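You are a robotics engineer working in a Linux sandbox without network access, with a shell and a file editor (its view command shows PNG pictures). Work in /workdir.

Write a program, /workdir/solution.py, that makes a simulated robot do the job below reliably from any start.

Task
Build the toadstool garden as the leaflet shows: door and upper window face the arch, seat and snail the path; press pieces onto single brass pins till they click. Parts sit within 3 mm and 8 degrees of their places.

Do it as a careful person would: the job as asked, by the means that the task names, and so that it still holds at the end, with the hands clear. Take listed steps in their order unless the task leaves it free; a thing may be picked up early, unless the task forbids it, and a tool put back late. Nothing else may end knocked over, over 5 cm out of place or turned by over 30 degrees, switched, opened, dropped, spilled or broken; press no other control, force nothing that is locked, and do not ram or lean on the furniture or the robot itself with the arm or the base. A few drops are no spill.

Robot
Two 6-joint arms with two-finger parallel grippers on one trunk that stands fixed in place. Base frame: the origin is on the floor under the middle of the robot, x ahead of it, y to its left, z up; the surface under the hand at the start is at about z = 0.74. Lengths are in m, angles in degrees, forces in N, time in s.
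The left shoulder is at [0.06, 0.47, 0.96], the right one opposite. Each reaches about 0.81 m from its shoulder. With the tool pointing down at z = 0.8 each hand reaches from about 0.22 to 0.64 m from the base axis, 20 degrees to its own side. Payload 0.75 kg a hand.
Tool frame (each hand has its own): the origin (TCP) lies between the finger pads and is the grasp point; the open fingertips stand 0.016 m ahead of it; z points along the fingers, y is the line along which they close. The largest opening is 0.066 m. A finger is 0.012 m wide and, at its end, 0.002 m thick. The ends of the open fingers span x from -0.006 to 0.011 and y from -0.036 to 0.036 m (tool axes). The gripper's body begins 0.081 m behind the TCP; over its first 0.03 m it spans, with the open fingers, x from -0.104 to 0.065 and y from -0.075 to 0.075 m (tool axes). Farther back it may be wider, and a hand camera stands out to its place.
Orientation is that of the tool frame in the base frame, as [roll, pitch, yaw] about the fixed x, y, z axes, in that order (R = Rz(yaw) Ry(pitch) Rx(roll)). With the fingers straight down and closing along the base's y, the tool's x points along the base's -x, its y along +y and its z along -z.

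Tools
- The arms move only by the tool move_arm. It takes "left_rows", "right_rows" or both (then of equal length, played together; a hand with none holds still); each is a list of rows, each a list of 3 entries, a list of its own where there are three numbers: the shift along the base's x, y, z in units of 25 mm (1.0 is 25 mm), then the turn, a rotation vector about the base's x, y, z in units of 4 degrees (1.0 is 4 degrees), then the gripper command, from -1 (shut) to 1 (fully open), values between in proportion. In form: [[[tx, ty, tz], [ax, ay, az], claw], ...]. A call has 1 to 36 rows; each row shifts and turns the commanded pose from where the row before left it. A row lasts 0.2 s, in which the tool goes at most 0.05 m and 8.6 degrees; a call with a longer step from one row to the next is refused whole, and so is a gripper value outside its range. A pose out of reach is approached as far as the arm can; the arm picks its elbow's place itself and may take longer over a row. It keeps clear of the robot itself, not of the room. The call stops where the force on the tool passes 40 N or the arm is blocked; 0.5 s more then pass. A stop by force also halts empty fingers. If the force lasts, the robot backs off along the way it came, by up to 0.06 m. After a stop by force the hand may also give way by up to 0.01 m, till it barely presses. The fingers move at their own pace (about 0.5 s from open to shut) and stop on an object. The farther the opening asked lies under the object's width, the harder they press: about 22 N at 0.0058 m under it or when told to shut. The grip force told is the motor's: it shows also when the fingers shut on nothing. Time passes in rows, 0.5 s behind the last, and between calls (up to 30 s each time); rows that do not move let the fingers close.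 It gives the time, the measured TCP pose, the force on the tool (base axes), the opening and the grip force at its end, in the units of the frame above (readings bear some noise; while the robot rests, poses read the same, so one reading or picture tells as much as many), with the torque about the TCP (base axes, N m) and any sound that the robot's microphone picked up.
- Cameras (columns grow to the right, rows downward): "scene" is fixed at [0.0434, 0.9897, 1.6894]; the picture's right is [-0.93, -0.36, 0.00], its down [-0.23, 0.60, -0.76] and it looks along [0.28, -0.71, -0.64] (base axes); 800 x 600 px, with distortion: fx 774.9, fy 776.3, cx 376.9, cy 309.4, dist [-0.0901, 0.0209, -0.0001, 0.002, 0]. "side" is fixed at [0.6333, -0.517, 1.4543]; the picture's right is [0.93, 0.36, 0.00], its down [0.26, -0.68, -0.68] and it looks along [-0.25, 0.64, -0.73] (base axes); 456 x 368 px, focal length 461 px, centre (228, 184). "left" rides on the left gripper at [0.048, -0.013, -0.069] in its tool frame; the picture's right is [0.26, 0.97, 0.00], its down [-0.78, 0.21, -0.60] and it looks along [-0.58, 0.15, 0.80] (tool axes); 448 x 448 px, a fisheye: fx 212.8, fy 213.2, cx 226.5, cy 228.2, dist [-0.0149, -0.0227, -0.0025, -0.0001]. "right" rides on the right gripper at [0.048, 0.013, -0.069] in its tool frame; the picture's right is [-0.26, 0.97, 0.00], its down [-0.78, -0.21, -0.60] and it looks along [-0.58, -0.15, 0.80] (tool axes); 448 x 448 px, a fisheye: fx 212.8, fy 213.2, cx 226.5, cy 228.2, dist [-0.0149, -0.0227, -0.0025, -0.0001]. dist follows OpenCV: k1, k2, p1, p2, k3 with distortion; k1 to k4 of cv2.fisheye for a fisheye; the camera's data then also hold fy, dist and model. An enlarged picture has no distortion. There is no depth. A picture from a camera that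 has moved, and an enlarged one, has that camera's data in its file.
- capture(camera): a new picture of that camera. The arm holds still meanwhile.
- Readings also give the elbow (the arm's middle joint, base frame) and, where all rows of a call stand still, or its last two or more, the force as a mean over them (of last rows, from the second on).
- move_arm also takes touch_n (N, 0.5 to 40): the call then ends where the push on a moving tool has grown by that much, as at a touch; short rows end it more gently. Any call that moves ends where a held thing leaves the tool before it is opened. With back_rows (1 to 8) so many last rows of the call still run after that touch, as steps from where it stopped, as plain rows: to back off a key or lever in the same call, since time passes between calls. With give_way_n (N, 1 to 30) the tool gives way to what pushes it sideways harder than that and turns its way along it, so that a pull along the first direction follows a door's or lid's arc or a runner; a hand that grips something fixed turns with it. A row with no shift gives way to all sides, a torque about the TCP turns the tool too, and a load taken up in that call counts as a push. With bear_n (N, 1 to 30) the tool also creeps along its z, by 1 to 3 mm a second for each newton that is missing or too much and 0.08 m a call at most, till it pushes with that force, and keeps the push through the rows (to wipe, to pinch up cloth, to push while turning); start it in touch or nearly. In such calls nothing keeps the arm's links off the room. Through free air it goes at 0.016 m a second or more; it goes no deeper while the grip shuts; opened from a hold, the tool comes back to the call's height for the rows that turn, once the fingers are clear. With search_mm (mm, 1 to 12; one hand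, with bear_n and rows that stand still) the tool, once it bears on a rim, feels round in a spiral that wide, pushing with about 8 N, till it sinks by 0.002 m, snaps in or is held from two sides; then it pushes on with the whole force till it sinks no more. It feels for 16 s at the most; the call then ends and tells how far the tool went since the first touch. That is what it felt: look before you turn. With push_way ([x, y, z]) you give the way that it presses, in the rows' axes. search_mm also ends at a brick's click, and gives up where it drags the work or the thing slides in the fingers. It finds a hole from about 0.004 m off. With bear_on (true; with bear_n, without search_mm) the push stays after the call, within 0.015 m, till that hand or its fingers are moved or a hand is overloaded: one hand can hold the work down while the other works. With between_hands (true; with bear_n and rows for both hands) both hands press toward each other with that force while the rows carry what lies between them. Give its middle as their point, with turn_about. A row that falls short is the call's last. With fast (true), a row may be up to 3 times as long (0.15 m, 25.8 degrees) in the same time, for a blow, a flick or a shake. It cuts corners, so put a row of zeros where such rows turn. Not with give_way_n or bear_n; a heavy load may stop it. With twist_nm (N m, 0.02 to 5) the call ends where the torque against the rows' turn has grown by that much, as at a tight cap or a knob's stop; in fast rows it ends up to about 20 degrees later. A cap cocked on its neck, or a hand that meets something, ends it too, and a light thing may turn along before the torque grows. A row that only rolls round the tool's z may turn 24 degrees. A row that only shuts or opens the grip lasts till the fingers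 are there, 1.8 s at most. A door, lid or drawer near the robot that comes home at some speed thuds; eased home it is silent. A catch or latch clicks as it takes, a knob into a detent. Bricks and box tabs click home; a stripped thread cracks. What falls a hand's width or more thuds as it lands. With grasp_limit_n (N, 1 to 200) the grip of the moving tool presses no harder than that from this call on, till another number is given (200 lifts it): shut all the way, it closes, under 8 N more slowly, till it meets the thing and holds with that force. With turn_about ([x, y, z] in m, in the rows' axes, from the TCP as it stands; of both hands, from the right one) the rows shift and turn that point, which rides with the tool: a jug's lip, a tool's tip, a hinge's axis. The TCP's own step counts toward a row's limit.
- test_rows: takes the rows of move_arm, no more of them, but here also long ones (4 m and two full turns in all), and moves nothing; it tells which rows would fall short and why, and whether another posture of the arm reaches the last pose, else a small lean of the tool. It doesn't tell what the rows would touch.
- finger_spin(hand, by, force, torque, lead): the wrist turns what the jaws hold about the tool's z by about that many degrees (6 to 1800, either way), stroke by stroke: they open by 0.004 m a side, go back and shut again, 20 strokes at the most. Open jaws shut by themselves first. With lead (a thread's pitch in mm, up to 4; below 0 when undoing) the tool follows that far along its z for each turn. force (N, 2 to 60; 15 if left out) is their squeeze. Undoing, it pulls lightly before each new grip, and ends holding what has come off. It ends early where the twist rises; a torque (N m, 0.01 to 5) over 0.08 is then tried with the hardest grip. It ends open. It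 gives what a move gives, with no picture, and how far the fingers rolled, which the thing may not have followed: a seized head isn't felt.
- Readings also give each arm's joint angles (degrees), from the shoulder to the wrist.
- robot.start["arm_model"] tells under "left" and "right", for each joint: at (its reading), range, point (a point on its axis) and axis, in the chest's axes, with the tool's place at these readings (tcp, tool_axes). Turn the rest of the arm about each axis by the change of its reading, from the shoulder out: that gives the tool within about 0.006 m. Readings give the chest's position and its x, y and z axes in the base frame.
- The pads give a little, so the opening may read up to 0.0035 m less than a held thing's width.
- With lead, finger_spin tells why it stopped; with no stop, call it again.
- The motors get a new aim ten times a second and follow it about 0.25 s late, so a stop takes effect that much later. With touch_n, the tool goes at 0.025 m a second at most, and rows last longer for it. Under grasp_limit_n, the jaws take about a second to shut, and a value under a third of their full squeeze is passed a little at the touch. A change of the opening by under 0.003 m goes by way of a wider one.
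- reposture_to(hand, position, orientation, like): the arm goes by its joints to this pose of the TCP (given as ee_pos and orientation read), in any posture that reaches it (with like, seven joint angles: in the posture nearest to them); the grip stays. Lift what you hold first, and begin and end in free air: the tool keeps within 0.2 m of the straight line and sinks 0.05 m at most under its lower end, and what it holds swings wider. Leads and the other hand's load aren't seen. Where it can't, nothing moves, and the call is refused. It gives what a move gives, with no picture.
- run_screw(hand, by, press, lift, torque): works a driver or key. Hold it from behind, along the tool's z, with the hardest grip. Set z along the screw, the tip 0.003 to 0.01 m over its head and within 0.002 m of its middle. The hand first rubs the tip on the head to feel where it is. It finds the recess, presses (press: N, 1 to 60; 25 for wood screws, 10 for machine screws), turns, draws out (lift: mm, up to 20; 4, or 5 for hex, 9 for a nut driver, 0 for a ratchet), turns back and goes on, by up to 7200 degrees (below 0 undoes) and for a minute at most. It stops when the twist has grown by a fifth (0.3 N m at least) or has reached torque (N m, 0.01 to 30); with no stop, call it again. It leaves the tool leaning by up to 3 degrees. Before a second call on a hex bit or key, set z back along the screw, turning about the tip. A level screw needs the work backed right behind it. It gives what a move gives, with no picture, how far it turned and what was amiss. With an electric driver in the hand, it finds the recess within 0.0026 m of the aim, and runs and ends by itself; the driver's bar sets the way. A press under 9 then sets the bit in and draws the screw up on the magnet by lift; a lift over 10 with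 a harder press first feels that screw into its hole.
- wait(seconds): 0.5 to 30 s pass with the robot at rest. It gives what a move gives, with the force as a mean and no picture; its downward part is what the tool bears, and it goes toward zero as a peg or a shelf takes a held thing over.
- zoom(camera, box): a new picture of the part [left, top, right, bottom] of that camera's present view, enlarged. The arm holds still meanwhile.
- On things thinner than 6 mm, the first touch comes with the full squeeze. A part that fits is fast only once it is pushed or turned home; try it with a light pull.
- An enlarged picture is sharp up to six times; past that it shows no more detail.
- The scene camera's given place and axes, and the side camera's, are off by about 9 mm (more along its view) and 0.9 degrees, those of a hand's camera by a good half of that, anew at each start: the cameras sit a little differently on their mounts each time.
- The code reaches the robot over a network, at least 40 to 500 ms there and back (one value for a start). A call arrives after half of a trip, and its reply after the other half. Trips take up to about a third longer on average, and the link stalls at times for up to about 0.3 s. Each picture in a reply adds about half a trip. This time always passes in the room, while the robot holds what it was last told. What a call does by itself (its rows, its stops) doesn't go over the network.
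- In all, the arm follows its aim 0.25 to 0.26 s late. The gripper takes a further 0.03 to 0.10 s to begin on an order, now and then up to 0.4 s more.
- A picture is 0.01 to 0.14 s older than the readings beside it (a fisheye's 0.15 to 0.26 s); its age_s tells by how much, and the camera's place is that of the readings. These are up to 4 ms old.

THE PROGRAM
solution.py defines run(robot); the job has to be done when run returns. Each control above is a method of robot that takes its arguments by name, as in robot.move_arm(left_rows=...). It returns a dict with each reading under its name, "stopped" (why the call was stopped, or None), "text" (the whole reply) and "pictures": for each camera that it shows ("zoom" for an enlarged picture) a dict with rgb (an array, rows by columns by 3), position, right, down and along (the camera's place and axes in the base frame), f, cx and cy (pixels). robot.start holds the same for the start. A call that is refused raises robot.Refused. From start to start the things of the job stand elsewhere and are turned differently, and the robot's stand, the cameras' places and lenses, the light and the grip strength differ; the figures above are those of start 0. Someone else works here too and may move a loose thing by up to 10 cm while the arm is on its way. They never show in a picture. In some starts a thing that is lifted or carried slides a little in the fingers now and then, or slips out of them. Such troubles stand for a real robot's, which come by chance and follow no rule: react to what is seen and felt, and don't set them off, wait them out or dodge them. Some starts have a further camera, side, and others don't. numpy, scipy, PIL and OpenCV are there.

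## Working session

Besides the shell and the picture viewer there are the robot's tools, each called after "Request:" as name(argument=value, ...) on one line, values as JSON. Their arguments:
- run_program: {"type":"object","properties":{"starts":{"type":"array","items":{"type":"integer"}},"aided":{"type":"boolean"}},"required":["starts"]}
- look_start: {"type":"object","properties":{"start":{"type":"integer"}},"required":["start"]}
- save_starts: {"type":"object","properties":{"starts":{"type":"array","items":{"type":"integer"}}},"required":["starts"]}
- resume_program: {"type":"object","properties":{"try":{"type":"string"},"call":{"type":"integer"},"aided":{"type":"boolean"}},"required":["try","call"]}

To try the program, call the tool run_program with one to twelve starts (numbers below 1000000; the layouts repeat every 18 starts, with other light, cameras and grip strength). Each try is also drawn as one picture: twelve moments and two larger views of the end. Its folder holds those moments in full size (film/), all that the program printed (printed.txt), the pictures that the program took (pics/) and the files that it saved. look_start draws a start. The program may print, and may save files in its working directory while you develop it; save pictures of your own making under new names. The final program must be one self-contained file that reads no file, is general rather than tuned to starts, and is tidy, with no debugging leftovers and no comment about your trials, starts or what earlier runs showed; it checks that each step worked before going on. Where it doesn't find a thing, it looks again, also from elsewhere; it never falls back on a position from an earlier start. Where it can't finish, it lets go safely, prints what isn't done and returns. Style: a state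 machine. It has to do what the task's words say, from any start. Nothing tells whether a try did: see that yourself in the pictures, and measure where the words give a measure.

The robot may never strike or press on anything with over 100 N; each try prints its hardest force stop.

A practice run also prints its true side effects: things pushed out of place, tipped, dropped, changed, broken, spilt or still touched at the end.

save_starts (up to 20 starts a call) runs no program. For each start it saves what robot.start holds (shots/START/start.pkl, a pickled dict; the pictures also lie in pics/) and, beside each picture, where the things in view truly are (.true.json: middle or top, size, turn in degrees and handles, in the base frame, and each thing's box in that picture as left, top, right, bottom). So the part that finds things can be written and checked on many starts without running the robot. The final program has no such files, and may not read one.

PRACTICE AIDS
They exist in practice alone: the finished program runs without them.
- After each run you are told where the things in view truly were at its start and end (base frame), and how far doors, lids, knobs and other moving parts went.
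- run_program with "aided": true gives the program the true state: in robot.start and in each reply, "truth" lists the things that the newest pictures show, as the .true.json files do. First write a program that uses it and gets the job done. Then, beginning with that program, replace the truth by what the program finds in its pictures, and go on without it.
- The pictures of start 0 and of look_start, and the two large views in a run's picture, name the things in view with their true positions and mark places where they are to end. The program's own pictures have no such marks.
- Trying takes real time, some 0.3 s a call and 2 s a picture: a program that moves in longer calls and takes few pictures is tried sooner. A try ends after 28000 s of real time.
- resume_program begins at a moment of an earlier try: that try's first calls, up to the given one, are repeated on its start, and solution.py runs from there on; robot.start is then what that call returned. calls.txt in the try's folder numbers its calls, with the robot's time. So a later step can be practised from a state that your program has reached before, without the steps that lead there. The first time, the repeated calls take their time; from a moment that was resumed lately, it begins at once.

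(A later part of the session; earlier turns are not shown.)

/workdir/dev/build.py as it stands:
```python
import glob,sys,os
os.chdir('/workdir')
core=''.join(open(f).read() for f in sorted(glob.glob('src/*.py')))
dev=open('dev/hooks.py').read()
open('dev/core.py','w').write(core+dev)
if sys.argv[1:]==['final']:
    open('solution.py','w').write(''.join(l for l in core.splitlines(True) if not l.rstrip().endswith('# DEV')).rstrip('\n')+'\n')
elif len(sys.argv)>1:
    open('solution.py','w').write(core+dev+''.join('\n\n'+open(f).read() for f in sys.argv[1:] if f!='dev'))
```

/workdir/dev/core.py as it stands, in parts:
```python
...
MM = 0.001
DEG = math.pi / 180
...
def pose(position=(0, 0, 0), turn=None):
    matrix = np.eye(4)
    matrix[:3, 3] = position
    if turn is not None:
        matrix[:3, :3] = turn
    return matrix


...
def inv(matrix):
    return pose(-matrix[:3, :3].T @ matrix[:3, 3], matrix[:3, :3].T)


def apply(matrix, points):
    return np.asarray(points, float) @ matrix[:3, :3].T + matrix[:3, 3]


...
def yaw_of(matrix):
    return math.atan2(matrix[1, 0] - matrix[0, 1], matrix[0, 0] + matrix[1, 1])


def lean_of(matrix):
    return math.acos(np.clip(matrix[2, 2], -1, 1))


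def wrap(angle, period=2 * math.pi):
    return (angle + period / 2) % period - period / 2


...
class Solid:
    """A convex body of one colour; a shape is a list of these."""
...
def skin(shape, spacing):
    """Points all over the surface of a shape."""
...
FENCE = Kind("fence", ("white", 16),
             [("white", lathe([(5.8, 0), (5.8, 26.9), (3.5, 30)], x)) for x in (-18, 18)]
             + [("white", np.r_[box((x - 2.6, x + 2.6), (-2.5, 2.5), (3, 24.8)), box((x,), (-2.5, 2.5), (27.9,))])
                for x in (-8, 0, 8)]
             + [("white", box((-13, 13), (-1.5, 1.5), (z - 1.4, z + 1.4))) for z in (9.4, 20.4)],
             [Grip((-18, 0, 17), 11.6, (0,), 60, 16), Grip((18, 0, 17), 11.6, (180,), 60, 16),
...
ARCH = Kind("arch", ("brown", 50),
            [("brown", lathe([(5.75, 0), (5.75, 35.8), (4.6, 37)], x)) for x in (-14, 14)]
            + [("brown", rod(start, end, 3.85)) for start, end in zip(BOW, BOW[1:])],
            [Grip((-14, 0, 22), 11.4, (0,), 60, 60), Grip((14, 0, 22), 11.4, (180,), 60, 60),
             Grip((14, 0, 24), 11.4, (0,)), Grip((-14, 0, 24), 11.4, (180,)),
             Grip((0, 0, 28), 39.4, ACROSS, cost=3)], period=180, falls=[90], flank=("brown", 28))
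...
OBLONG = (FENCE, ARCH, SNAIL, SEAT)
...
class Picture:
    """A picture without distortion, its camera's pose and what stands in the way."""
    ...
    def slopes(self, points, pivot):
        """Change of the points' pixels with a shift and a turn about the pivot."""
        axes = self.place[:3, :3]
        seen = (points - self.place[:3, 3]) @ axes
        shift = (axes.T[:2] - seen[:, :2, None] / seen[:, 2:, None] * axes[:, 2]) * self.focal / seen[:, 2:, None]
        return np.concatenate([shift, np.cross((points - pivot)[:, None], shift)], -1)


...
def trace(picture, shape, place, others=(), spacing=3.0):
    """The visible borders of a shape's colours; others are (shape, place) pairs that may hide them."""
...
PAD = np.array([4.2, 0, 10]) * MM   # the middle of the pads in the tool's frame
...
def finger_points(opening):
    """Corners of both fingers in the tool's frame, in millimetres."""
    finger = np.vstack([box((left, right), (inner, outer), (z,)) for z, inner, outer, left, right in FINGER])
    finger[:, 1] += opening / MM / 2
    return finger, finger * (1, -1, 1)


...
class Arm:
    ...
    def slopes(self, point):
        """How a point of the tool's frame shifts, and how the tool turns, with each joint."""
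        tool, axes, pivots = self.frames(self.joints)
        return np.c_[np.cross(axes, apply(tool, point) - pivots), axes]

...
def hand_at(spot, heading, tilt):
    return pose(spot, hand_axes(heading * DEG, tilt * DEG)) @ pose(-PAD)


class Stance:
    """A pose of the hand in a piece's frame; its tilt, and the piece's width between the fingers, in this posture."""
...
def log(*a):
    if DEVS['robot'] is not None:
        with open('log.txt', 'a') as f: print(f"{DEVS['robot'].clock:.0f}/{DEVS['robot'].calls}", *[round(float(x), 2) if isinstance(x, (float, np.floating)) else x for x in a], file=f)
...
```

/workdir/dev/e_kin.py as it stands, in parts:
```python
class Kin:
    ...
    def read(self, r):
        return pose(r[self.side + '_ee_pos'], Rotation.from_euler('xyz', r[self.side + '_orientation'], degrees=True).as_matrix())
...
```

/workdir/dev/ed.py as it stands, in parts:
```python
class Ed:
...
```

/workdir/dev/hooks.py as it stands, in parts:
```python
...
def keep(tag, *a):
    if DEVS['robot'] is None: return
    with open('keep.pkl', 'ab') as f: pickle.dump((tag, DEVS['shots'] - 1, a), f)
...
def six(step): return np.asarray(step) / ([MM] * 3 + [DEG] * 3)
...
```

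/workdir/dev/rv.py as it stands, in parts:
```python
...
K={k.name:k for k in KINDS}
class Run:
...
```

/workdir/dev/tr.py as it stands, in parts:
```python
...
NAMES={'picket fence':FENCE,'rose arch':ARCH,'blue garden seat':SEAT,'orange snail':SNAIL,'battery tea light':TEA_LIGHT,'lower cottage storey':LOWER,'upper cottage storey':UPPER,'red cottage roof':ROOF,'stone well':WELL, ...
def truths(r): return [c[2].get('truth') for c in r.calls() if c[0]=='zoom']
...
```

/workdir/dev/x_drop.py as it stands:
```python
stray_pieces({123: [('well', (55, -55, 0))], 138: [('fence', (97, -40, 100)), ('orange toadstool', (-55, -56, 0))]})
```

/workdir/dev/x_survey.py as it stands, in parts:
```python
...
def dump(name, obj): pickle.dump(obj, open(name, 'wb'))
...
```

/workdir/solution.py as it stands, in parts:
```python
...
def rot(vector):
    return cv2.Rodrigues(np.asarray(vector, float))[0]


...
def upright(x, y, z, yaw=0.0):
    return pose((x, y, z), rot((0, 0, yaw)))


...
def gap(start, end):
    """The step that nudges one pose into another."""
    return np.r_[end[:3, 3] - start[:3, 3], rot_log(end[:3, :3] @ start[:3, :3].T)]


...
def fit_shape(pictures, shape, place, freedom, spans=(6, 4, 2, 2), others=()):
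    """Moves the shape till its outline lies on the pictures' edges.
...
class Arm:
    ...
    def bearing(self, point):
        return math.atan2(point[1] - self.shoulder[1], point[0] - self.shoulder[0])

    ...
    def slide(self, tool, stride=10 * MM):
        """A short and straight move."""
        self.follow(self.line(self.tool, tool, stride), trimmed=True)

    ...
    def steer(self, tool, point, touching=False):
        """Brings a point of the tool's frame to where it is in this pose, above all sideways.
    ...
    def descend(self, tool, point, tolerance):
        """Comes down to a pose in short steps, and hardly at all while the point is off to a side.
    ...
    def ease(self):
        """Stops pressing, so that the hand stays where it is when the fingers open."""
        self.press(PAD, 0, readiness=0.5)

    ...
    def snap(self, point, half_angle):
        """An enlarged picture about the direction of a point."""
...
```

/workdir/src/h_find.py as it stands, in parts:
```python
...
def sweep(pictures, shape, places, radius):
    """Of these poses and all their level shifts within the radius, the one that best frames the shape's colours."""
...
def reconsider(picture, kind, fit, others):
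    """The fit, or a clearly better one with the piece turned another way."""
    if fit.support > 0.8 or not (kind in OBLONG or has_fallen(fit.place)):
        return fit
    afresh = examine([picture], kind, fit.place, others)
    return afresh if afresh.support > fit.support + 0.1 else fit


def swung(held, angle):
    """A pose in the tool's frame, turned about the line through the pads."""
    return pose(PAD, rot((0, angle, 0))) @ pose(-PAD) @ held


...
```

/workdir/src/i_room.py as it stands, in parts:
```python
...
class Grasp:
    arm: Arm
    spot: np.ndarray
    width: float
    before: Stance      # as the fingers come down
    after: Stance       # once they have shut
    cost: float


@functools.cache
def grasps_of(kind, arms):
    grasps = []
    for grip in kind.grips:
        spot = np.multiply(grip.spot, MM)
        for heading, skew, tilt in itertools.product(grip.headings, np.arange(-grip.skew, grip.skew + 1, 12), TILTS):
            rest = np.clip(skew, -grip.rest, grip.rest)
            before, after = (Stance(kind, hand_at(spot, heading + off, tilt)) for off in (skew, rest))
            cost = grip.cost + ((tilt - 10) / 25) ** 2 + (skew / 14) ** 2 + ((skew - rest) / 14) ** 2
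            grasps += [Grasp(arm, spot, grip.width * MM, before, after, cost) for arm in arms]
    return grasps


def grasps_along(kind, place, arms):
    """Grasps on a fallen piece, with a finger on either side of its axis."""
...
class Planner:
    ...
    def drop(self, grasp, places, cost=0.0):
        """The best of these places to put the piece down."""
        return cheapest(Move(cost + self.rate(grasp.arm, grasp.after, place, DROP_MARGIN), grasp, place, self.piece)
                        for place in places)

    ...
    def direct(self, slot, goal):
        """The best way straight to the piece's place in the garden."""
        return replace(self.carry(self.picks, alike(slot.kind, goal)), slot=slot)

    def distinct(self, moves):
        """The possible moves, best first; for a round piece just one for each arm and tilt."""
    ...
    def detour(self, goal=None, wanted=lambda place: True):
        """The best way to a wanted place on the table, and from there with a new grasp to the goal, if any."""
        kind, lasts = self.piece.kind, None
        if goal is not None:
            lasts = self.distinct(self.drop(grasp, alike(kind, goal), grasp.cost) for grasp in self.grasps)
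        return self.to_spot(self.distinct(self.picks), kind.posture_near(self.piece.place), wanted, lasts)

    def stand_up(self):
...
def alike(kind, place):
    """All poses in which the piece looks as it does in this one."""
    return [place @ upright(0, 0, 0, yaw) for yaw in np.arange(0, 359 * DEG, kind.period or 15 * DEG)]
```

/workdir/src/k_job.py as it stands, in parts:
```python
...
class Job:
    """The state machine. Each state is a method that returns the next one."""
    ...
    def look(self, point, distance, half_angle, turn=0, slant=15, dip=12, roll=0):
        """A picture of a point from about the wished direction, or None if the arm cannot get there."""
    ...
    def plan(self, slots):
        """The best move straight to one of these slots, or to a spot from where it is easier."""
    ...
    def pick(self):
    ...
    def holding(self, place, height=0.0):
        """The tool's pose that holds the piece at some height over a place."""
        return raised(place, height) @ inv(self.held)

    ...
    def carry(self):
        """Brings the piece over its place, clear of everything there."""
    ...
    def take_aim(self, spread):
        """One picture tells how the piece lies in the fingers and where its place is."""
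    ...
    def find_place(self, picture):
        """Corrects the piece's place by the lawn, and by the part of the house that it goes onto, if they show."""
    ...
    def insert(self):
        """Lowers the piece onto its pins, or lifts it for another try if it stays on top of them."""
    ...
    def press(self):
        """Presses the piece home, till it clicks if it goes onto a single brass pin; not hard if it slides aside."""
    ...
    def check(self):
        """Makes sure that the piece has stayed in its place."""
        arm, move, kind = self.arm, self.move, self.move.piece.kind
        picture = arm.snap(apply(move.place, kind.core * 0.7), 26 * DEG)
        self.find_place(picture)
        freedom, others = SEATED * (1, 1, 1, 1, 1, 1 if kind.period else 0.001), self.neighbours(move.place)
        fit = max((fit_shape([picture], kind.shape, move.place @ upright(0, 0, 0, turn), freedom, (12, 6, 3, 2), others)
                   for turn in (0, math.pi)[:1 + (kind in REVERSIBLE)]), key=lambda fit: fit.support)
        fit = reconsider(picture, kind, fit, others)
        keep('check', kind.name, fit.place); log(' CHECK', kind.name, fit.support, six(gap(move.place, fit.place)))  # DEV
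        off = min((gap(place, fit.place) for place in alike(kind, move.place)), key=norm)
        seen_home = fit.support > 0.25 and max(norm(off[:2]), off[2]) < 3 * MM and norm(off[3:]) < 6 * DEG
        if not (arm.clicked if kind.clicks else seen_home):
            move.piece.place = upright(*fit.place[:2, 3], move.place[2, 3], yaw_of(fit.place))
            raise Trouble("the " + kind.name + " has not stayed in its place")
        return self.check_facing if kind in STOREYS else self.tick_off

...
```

```bash
cd /workdir/dev && python build.py && cat > yawerr.py <<'E'
from tr import *
rows=[]
for n in (22,23,24,25,26,29,32,37):
  for d in sorted(glob.glob(f'/workdir/runs/{n:03d}_start*')):
    r=Run(n,int(d.split('_start')[1])); T=truths(r)
    L=[l for l in open(d+'/log.txt') if ' held ' in l]; H=[x for x in r.keep if x[0]=='held']
    if len(L)!=len(H): print('skip',d); continue
    for l,(t,i,a) in zip(L,H):
        k=K[a[0]]
        if k not in OBLONG or not T[i]: continue
        c=[x for x in T[i] if NAMES.get(x['name']) is k]
        if not c or lean_of(a[1])>.5: continue
        mid=apply(a[1],(k.skin.max(0)+k.skin.min(0))/2); x=min(c,key=lambda x:norm(x['centre']-mid))
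        if norm(x['centre']-mid)>0.03: continue
        key=[q for q in x if 'yaw' in q or 'turn' in q][0]
        e=wrap(x[key]-yaw_of(a[1])/DEG,180); w=l.split()
        tool=r.shots[i]['tool']; tilt=math.atan2(-tool[2,0],-tool[2,2])/DEG
        rows.append((k.name,n,int(d.split('_start')[1]),i,float(w[2]),int(w[3]),e,tilt,x['tilt'],lean_of(a[1])/DEG))
pickle.dump(rows,open('yawerr.pkl','wb'))
for k in OBLONG:
    R=np.array([r[4:] for r in rows if r[0]==k.name])
    for lo,hi in((0,60),(60,80),(80,110),(110,150),(150,999)):
        m=(R[:,1]>=lo)&(R[:,1]<hi)
        if m.any(): print(k.name,lo,hi,m.sum(),'yaw err',np.percentile(abs(R[m,2]),[50,90,100]).round(1),'tilt',np.percentile(R[m,3],[10,50,90]).round())
for r in sorted(rows,key=lambda r:-abs(r[6]))[:12]: print([round(float(x),2) if not isinstance(x,str) else x for x in r])
E
python yawerr.py
```

```text
skip /workdir/runs/022_start55
skip /workdir/runs/022_start59
skip /workdir/runs/022_start61
skip /workdir/runs/023_start64
skip /workdir/runs/026_start94
skip /workdir/runs/026_start95
skip /workdir/runs/029_start108
skip /workdir/runs/032_start115
skip /workdir/runs/037_start122
fence 0 60 32 yaw err [ 0.8  5.  12.1] tilt [ 7. 11. 38.]
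fence 60 80 43 yaw err [ 0.7  1.8 10.7] tilt [11. 30. 45.]
fence 80 110 227 yaw err [0.6 1.2 2.9] tilt [ 0. 20. 40.]
fence 110 150 196 yaw err [0.4 0.9 1.8] tilt [-0. 10. 20.]
fence 150 999 154 yaw err [0.4 0.9 1.7] tilt [-0. 11. 40.]
arch 60 80 1 yaw err [0.4 0.4 0.4] tilt [13. 13. 13.]
arch 80 110 2 yaw err [0.3 0.5 0.5] tilt [10. 11. 12.]
arch 110 150 21 yaw err [0.6 1.1 1.5] tilt [10. 20. 30.]
arch 150 999 131 yaw err [0.4 0.9 1.7] tilt [10. 29. 41.]
snail 60 80 3 yaw err [0.7 0.8 0.8] tilt [-1. -1. -0.]
snail 80 110 4 yaw err [0.7 0.9 1. ] tilt [19. 20. 34.]
snail 110 150 130 yaw err [0.4 1.  1.8] tilt [10. 21. 40.]
snail 150 999 23 yaw err [0.4 0.8 1.2] tilt [22. 30. 30.]
seat 80 110 8 yaw err [0.3 0.5 0.6] tilt [10. 11. 41.]
seat 110 150 93 yaw err [0.4 0.9 1.7] tilt [-0. 10. 30.]
seat 150 999 67 yaw err [0.4 1.2 2.1] tilt [-0.  9. 21.]
['fence', 24.0, 76.0, 61.0, 0.36, 51.0, -12.11, 38.3, 1.0, 0.98]
['fence', 24.0, 76.0, 59.0, 0.67, 74.0, -10.65, 40.1, 2.0, 2.77]
['fence', 24.0, 76.0, 60.0, 0.62, 77.0, -10.49, 37.85, 1.0, 0.43]
['fence', 37.0, 138.0, 113.0, 0.8, 49.0, 6.99, 9.87, 13.0, 11.39]
['fence', 22.0, 60.0, 64.0, 0.79, 43.0, 6.02, 46.82, 1.0, 1.3]
['fence', 37.0, 138.0, 111.0, 0.88, 59.0, 5.06, 9.54, 1.0, 0.86]
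['fence', 37.0, 138.0, 112.0, 0.79, 58.0, 4.87, 10.06, 0.0, 2.27]
['fence', 24.0, 78.0, 58.0, 0.51, 63.0, 3.57, 39.82, 0.0, 26.32]
['fence', 22.0, 60.0, 51.0, 0.83, 52.0, -2.9, 11.24, 5.0, 0.18]
['fence', 26.0, 91.0, 55.0, 0.81, 98.0, 2.89, 22.89, 4.0, 0.6]
['fence', 23.0, 69.0, 53.0, 0.93, 59.0, -2.72, 29.33, 1.0, 2.03]
['fence', 26.0, 91.0, 56.0, 0.79, 106.0, 2.65, 22.74, 4.0, 0.74]
```

```bash
cd /workdir/dev && cat > vis.py <<'E'
from tr import *
r=Run(37,138)
def seen(arm,kind,stance,width):
    cam=stance.tool@arm.mount; pt=np.array([0,0,max(0.75*kind.height-0.02,0)])
    z=pt-cam[:3,3]; z/=norm(z); x=np.cross(cam[:3,1],z); x/=norm(x); view=pose(cam[:3,3],np.c_[x,np.cross(z,x),z])
    hand=[Solid('black',apply(inv(view)@stance.tool,p*MM)/MM) for p in finger_points(width)]
    p=Picture(dict(rgb=np.zeros((448,448,3),np.uint8),f=400,cx=224,cy=224),view,1.0,hand)
    o=trace(p,kind.shape,np.eye(4))
    s=np.einsum('ni,nij->nj',o.normals,p.slopes(o.points,apply(stance.tool,PAD)))
    I=s.T@s+np.diag((np.array([2*MM]*3+[5*DEG,5*DEG,100*DEG]))**-2.)
    return len(o.points),np.sqrt(np.linalg.inv(I)[5,5])/DEG,(np.abs(o.points[:,0]-apply(stance.tool,PAD)[0])>0.015).sum()
arm=r.A['right']
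for kind in (FENCE,ARCH):
  for spot,h,sk in ((kind.grips[0].spot,0,(-24,-16,-12,-6,0,6,12,16,24)),(kind.grips[2].spot,0,(0,)),(kind.grips[4].spot,90,(0,))):
    for s in sk:
        print(kind.name,spot,s,' '.join('%3d/%4.1f/%3d'%seen(arm,kind,Stance(kind,hand_at(np.multiply(spot,MM),h+s,t)),0.011 if h==0 else 0.045) for t in (0,10,20,30,40,49,58)))
E
python vis.py; cd ..; for x in 024_start76:59 037_start138:111 022_start60:64 023_start69:53 022_start60:51; do d=${x%:*}; s=${x#*:}; awk -v s=$s '/ITEM/{it=$0} /  shut/{sh=$0} $2=="shot" && $3==s {print it; print sh; getline; print}' runs/$d/log.txt; done
```

```text
fence (-18, 0, 17) -24  62/ 5.5/  0  67/ 4.3/  0  73/ 5.1/  0  84/ 1.4/  2 113/ 0.2/ 29 117/ 0.2/ 33 119/ 0.2/ 39
fence (-18, 0, 17) -16  61/ 5.1/  0  67/ 5.5/  0  73/ 5.5/  0  79/ 2.1/  0 103/ 0.3/ 19 107/ 0.2/ 26 112/ 0.2/ 32
fence (-18, 0, 17) -12  61/ 5.5/  0  67/ 4.9/  0  73/ 4.8/  0  78/ 5.9/  0  94/ 0.4/ 11 106/ 0.2/ 24 107/ 0.2/ 29
fence (-18, 0, 17) -6  61/ 4.6/  0  67/ 5.1/  0  73/ 5.8/  0  77/ 7.5/  0  83/ 1.0/  0 100/ 0.2/ 18 101/ 0.2/ 24
fence (-18, 0, 17) 0  61/ 5.0/  0  67/ 5.4/  0  73/ 4.9/  0  78/ 5.4/  0  81/ 6.9/  0  94/ 0.3/ 13  92/ 0.2/ 17
fence (-18, 0, 17) 6  64/ 1.0/  0  66/ 5.3/  0  72/ 5.2/  0  77/ 5.8/  0  81/ 7.4/  0  85/ 0.8/  4  86/ 0.2/ 11
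fence (-18, 0, 17) 12  66/ 0.8/  0  70/ 0.9/  0  72/ 5.9/  0  77/ 4.6/  0  80/ 4.2/  0  82/ 6.1/  0  83/ 5.9/  0
fence (-18, 0, 17) 16  85/ 0.1/ 19  86/ 0.1/ 16  80/ 0.2/  9  83/ 0.2/  8  84/ 0.2/  6  85/ 1.6/  3  83/11.4/  0
fence (-18, 0, 17) 24  68/ 0.5/  4  72/ 0.6/  4  71/ 1.0/  3  74/ 2.8/  1  78/ 2.2/  2  85/ 0.3/  9  87/ 0.2/ 12
fence (18, 0, 17) 0 225/ 0.1/160 219/ 0.1/158 218/ 0.1/162 220/ 0.1/171 226/ 0.1/181 218/ 0.1/180 198/ 0.1/168
fence (0, 0, 17) 0 281/ 0.1/104 322/ 0.1/114 354/ 0.1/118 382/ 0.1/124 407/ 0.2/125 418/ 0.2/123 428/ 0.2/122
arch (-14, 0, 22) -24  89/ 1.3/  0  90/ 2.8/  0 101/ 0.6/  7 119/ 0.2/ 22 134/ 0.2/ 35 148/ 0.2/ 46 159/ 0.2/ 56
arch (-14, 0, 22) -16  91/ 1.1/  0  94/ 2.2/  0  95/ 3.6/  0 112/ 0.3/ 16 127/ 0.2/ 29 142/ 0.2/ 41 155/ 0.2/ 52
arch (-14, 0, 22) -12  94/ 0.9/  0  96/ 2.0/  0  93/ 4.7/  0 110/ 0.4/ 12 116/ 0.2/ 22 119/ 0.2/ 28 121/ 0.2/ 34
arch (-14, 0, 22) -6  96/ 0.7/  0  99/ 1.3/  0  96/ 5.0/  0 102/ 0.8/  6 110/ 0.2/ 17 113/ 0.2/ 22 115/ 0.2/ 28
arch (-14, 0, 22) 0 104/ 0.5/  0 103/ 1.0/  0  96/ 3.8/  0  97/ 4.4/  0 105/ 0.3/ 12 109/ 0.2/ 18 109/ 0.2/ 23
arch (-14, 0, 22) 6 115/ 0.3/  3 111/ 0.5/  0 100/ 2.4/  0  97/ 4.2/  0 101/ 0.3/  7 103/ 0.2/ 12 105/ 0.2/ 18
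arch (-14, 0, 22) 12 123/ 0.3/ 13 122/ 0.4/  1 109/ 1.1/  0  97/ 3.9/  0 101/ 0.4/  2 101/ 5.1/  0 102/ 7.0/  0
arch (-14, 0, 22) 16 129/ 0.3/ 19 130/ 0.3/  9 120/ 0.5/  0 101/ 0.3/  4 100/ 0.4/  2 101/ 8.2/  0 102/13.4/  0
arch (-14, 0, 22) 24 120/ 0.3/ 15 128/ 0.3/ 11 123/ 0.2/ 26 121/ 0.2/ 29 108/ 0.2/ 19 105/ 0.2/ 20 105/ 0.1/ 26
arch (14, 0, 24) 0 255/ 0.1/164 278/ 0.1/185 266/ 0.1/192 248/ 0.1/194 239/ 0.1/196 228/ 0.1/189 215/ 0.1/175
arch (0, 0, 28) 0 315/ 0.1/110 362/ 0.1/126 393/ 0.1/139 419/ 0.2/153 442/ 0.2/160 455/ 0.2/171 455/ 0.2/173
334/211 ITEM fence (-55, -71, 0, 0) from [ 626.2 -171.8] right [-18.   0.  17.] tilt 40.0 cost 13.1
347/220   shut 10.1 11.6 [ 1.2  0.5  1.7  0.4 -0.7  0.4]
351/223   held 0.67 74 [-3.3  0.2  1.7  0.3 -3.1 -0. ] 10.1
524/290 ITEM fence (55, -71, 0, 0) from [ 567.2 -284.8] right [18.  0. 17.] tilt 10.0 cost 2.54
535/300   shut 10.1 11.6 [-0.5 -0.9 -0.3 -0.5  0.7  0. ]
545/304   held 0.88 59 [-0.4 -0.  -0.8  0.4  0.7 -0.3] 10.1
358/244 ITEM fence aside [530. 105.] from [646.5  44.3] left [18.  0. 17.] tilt 46.0 cost 12.43
371/254   shut 10.1 11.6 [-0.6  0.8 -4.3 -0.3 -0.9  0.4]
378/257   held 0.79 43 [ 0.  -0.2  0.3 -0.2 -1.2  0.2] 10.1
265/156 ITEM fence (-55, -71, 0, 0) from [ 582.7 -236.5] right [-18.   0.  17.] tilt 30.0 cost 4.61
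279/165   shut 10.5 11.6 [-1.1 -1.1 -1.2 -0.3  0.8 -0.1]
285/168   held 0.93 59 [-0.4  0.2 -0.3 -0.1  1.5 -0.7] 10.5
223/120 ITEM fence (55, -71, 0, 0) from [ 407.6 -165.4] right [18.  0. 17.] tilt 10.0 cost 1.29
234/129   shut 10.5 11.6 [-0.6  0.4 -0.4 -0.1  0.1  0.3]
261/156   held 0.83 52 [ 0.1 -0.  -0.   0.1  0.4  0. ] 10.5
```

```bash
cd /workdir/dev && cat > yawerr2.py <<'E'
from tr import *
rows=[]
def head(tool): return math.atan2(-tool[0,1],tool[1,1])
for n in (22,23,24,25,26,29,32,37):
  for d in sorted(glob.glob(f'/workdir/runs/{n:03d}_start*')):
    r=Run(n,int(d.split('_start')[1])); T=truths(r); look=None
    for t,i,a in r.keep:
        if t=='look': look=(i,a) if K[a[0]] in (FENCE,ARCH) and lean_of(a[1])<.3 else None
        if t=='held' and look and T[i]:
            k=K[a[0]]; j,b=look; look=None
            if k.name!=b[0]: continue
            t0=r.shots[j]['tool']; tool=r.shots[i]['tool']; tilt=math.atan2(-t0[2,0],-t0[2,2])/DEG
            ahead=np.array([math.cos(head(t0)),math.sin(head(t0)),0]); 
            skew=wrap((head(t0)-yaw_of(b[1]))/DEG,180)
            c=[x for x in T[i] if NAMES.get(x['name']) is k]
            if not c: continue
            mid=apply(a[1],(k.skin.max(0)+k.skin.min(0))/2); x=min(c,key=lambda x:norm(x['centre']-mid))
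            if norm(x['centre']-mid)>0.03: continue
            key=[q for q in x if 'yaw' in q or 'turn' in q][0]
            own=apply(inv(a[1]),apply(tool,PAD))[0]; off=apply(inv(tool),mid)-PAD
            fw=np.cross(tool[:3,1],(0,0,1)); fw*=np.sign(fw@(tool[:3,2]-tool[:3,0])) 
            side='across' if abs(own)<0.008 else 'near' if (mid-apply(tool,PAD))@fw>0 else 'far'
            rows.append((k.name,side,r.shots[i]['side'],round(tilt),round(skew),round(wrap(head(tool)/DEG-x[key],180),1),round(wrap((head(tool)-yaw_of(a[1]))/DEG,180),1),d[-12:],i))
import collections
print(collections.Counter(r[:2] for r in rows))
for k in('fence','arch'):
  R=[r for r in rows if r[:2]==(k,'near')]
  for lo,hi in((0,6),(6,18),(18,70)):
    Q=[r for r in R if lo<=abs(r[4])<hi]
    if not Q: continue
    print(k,lo,hi,len(Q),'turned',np.percentile([abs(r[5]-r[4]) for r in Q],[50,90,100]).round(1),'fit err',np.percentile([abs(r[5]-r[6]) for r in Q],[50,90,100]).round(1))
    for r in sorted(Q,key=lambda r:-abs(r[5]-r[6]))[:(4 if lo<18 else 22)]: print('    ',r[2:])
E
python yawerr2.py
```

```text
Counter({('fence', 'near'): 186, ('arch', 'far'): 44, ('fence', 'far'): 44, ('fence', 'across'): 43, ('arch', 'near'): 14, ('arch', 'across'): 5})
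fence 0 6 110 turned [0.8 2.2 2.8] fit err [0.5 1.  2.6]
     ('left', 10, 0, -2.6, -0.0, '/025_start83', 63)
     ('right', 10, 0, 1.7, -0.6, '/022_start60', 48)
     ('right', 0, -2, -0.6, -2.7, '037_start138', 136)
     ('right', 10, 0, -1.1, 0.5, '/029_start96', 48)
fence 6 18 67 turned [0.6 1.9 5.3] fit err [0.4 1.1 5.1]
     ('right', 10, 12, 6.7, 11.8, '037_start138', 111)
     ('right', 30, -12, -10.1, -12.8, '/023_start69', 53)
     ('right', 40, -12, -12.6, -10.3, '/025_start80', 53)
     ('right', 30, -13, -14.1, -12.2, '/022_start61', 53)
fence 18 70 9 turned [ 7.3 19.9 23.2] fit err [ 0.9  6.9 10.6]
     ('right', 40, -36, -12.8, -23.4, '/024_start76', 59)
     ('left', 46, 24, 18.3, 24.3, '/022_start60', 64)
     ('left', 40, 36, 16.9, 20.4, '/024_start78', 58)
     ('left', 46, 24, 18.7, 17.2, '/025_start78', 58)
     ('left', 46, 24, 15.6, 16.5, '032_start114', 79)
     ('left', 40, 24, 16.7, 16.0, '/025_start83', 78)
     ('left', 47, 24, 15.1, 15.7, '/029_start96', 58)
     ('right', 40, -24, -17.6, -18.2, '037_start142', 58)
     ('right', 29, 24, 18.8, 19.1, '/025_start84', 61)
arch 0 6 11 turned [0.8 1.4 2.1] fit err [0.3 0.6 1.2]
     ('right', 10, 0, -1.1, 0.1, '/025_start80', 66)
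     ('right', 20, 0, 0.8, 1.4, '037_start123', 82)
     ('right', 10, 0, -0.3, 0.2, '037_start138', 158)
     ('left', 30, 0, -0.9, -1.4, '037_start144', 65)
arch 6 18 3 turned [2.3 2.7 2.8] fit err [0.8 0.9 0.9]
     ('right', 20, -12, -14.8, -13.9, '032_start116', 86)
     ('left', 49, 12, 14.3, 15.1, '/026_start92', 65)
     ('right', 30, -12, -11.2, -10.7, '/025_start83', 83)
```

```bash
cd /workdir; cat src/b_geometry.py | head -70; python - <<'E'
import glob,re,collections
C=collections.Counter();R=collections.Counter()
for f in sorted(glob.glob('/workdir/runs/0[23]*/log.txt')):
    if int(f.split('/')[-2][:3])<22: continue
    k=None
    for l in open(f):
        m=re.search(r'(?:ITEM) (.*?) (\(|aside).*(left|right) \[(.*?)\] tilt',l)
        if m: k=(m[1],'aside' if m[2]=='aside' else 'slot'); first=True; C[k]+=1
        if 'RETRY' in l and first: R[k]+=1; first=False
for k in C:
    if k[1]=='slot': print(k[0],C[k],R[k],'aside',C[k[0],'aside'])
E
```

```text
# ---------------------------------------------------------------- geometry

def rot(vector):
    return cv2.Rodrigues(np.asarray(vector, float))[0]


def rot_log(matrix):
    sine = np.array([matrix[2, 1] - matrix[1, 2], matrix[0, 2] - matrix[2, 0], matrix[1, 0] - matrix[0, 1]]) / 2
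    cosine, size = (np.trace(matrix) - 1) / 2, math.hypot(*sine) + 1e-12
    return sine * math.atan2(size, cosine) / size if cosine > -0.9 else Rotation.from_matrix(matrix).as_rotvec()


def pose(position=(0, 0, 0), turn=None):
    matrix = np.eye(4)
    matrix[:3, 3] = position
    if turn is not None:
        matrix[:3, :3] = turn
    return matrix


def upright(x, y, z, yaw=0.0):
    return pose((x, y, z), rot((0, 0, yaw)))


def inv(matrix):
    return pose(-matrix[:3, :3].T @ matrix[:3, 3], matrix[:3, :3].T)


def apply(matrix, points):
    return np.asarray(points, float) @ matrix[:3, :3].T + matrix[:3, 3]


def nudged(matrix, step):
    """The pose shifted by step[:3] and turned about its own origin by step[3:]."""
    return pose(matrix[:3, 3] + step[:3], rot(step[3:]) @ matrix[:3, :3])


def raised(matrix, height):
    return pose(matrix[:3, 3] + (0, 0, height), matrix[:3, :3])


def gap(start, end):
    """The step that nudges one pose into another."""
    return np.r_[end[:3, 3] - start[:3, 3], rot_log(end[:3, :3] @ start[:3, :3].T)]


def yaw_of(matrix):
    return math.atan2(matrix[1, 0] - matrix[0, 1], matrix[0, 0] + matrix[1, 1])


def lean_of(matrix):
    return math.acos(np.clip(matrix[2, 2], -1, 1))


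def wrap(angle, period=2 * math.pi):
    return (angle + period / 2) % period - period / 2


def hand_axes(heading, tilt):
    """Tool axes with the fingers leaning towards the heading and the camera trailing."""
    return rot((0, 0, heading)) @ rot((0, math.pi - tilt, 0))


fence 239 9 aside 39
arch 60 2 aside 12
snail 60 1 aside 19
seat 59 1 aside 23
lamp 59 2 aside 14
well 59 2 aside 8
orange toadstool 60 3 aside 2
purple toadstool 64 1 aside 15
yellow toadstool 58 1 aside 13
tea light 56 2 aside 4
tree 109 7 aside 6
lower storey 57 0 aside 4
upper storey 59 0 aside 13
roof 55 1 aside 0
small cap 55 3 aside 2
```

```bash
cd /workdir && python - <<'E'
import sys; sys.path.insert(0,'dev')
from ed import Ed
with Ed('src/i_room.py') as e:
    e('''    after: Stance       # once they have shut
    cost: float
''','''    after: Stance       # once they have shut
    cost: float
    exact: bool = True  # the piece's turn in the fingers is known well enough to find two pins
''')
    e('''            grasps += [Grasp(arm, spot, grip.width * MM, before, after, cost) for arm in arms]
    return grasps


def grasps_along''','''            grasps += [Grasp(arm, spot, grip.width * MM, before, after, cost, rest in (0, skew)) for arm in arms]
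    return grasps


def grasps_along''')
    e('''        return replace(self.carry(self.picks, alike(slot.kind, goal)), slot=slot)
''','''        picks = [pick for pick in self.picks if pick.grasp.exact]
        return replace(self.carry(picks, alike(slot.kind, goal)), slot=slot)
''')
    e('''            lasts = self.distinct(self.drop(grasp, alike(kind, goal), grasp.cost) for grasp in self.grasps)
''','''            lasts = self.distinct(self.drop(grasp, alike(kind, goal), grasp.cost)
                                  for grasp in self.grasps if grasp.exact)
''')
with Ed('src/h_find.py') as e:
    e('''def swung(held, angle):''','''def find_cocked(picture, kind, place, others):
    """Fits a piece for two pins of which one end has missed its pin."""
    posts = [solid.points.mean(0) * (1, 1, 0) for solid in kind.shape[:2]]
    places = []
    for (pivot, end), aside, up in itertools.product((posts, posts[::-1]), range(-12, 13, 4), range(0, 13, 4)):
        way = end - pivot
        turn = rot(np.cross(way, (0, aside * MM, up * MM)) / (way @ way))
        places.append(place @ pose(pivot, turn) @ pose(-pivot))
    rough = sweep([picture], kind.shape, places, 3 * MM)
    return fit_shape([picture], kind.shape, rough, np.array([3 * MM] * 3 + [5 * DEG] * 3), (8, 4, 2, 2), others)


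def swung(held, angle):''')
with Ed('src/k_job.py') as e:
    e('''        """Makes sure that the piece has stayed in its place."""
        arm, move, kind = self.arm, self.move, self.move.piece.kind
        picture = arm.snap(apply(move.place, kind.core * 0.7), 26 * DEG)
        self.find_place(picture)
''','''        """Makes sure that the piece has stayed in its place. One on two pins is seen from its side for that."""
        arm, move, kind = self.arm, self.move, self.move.piece.kind
        middle, picture = apply(move.place, kind.core * 0.7), None
        if kind in OBLONG:
            turn = wrap(yaw_of(move.place) + math.pi / 2 - arm.bearing(middle), math.pi) / DEG
            picture = self.look(middle, 0.17, 22, np.clip(turn, -55, 55), slant=30)
        picture = picture or arm.snap(middle, 26 * DEG)
        self.find_place(picture)
''')
    e('''        fit = reconsider(picture, kind, fit, others)
        keep('check', kind.name, fit.place); log(' CHECK', kind.name, fit.support, six(gap(move.place, fit.place)))  # DEV
''','''        fit = reconsider(picture, kind, fit, others)
        if kind in OBLONG:
            cocked = find_cocked(picture, kind, move.place, others)
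            log('  cocked', fit.support, fit.length, cocked.support, cocked.length, six(gap(move.place, cocked.place)))  # DEV
            fit = cocked if cocked.support > fit.support + 0.1 else fit
        keep('check', kind.name, fit.place); log(' CHECK', kind.name, fit.support, six(gap(move.place, fit.place)))  # DEV
''')
    e('''            move.piece.place = upright(*fit.place[:2, 3], move.place[2, 3], yaw_of(fit.place))
''','''            move.piece.place = fit.place
''')
open('dev/hooks.py','a').write('''
def misaim(plan):
    """fault injection: a piece for two pins is brought down turned about one post, and let go unchecked"""
    import os
    start = int(os.getcwd().split('_start')[1]); todo = list(plan.get(start, ())); insert = Job.insert
    def wrong(self):
        move, arm = self.move, self.arm; kind = move.piece.kind
        hit = next((t for t in todo if t[0] == kind.name), None)
        if not hit or self.tries or self.replans: return insert(self)
        todo.remove(hit); log('INJECT misaim', hit)
        arm.slide(self.holding(move.place, kind.depth + 0.011)); self.take_aim((1, 0.3, 1, 1, 2, 1))
        posts = [s.points.mean(0) * (1, 1, 0) for s in kind.shape[:2]]; post = min(posts, key=lambda p: norm(p - move.grasp.spot))
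        place = move.place @ pose(post, rot((0, 0, hit[1] * DEG))) @ pose(-post); foot = apply(self.held, post)
        arm.descend(self.holding(place, kind.depth + 0.5 * MM), foot, 0.5 * MM)
        for height in np.array([8, 6.5, 4.5, 1]) * MM: arm.steer(self.holding(place, height), foot, True)
        for force in (2, 4, 7): arm.press(foot, force)
        log('  injected height', self.height() / MM); arm.ease()
        return self.release
    Job.insert = wrong
''')
open('dev/x_drop.py','w').write('''misaim({152: [('fence', 9), ('fence', -15)], 156: [('fence', -9), ('seat', 25)], 157: [('arch', 12), ('snail', 35)], 158: [('fence', 7), ('arch', -20)],
        159: [('fence', 20), ('seat', -14)], 160: [('fence', -11), ('snail', -18)]})
''')
E
python dev/build.py dev dev/x_drop.py && python -c "
compile(open('/workdir/solution.py').read(),'s','exec')"
```

```text
(no output)
```

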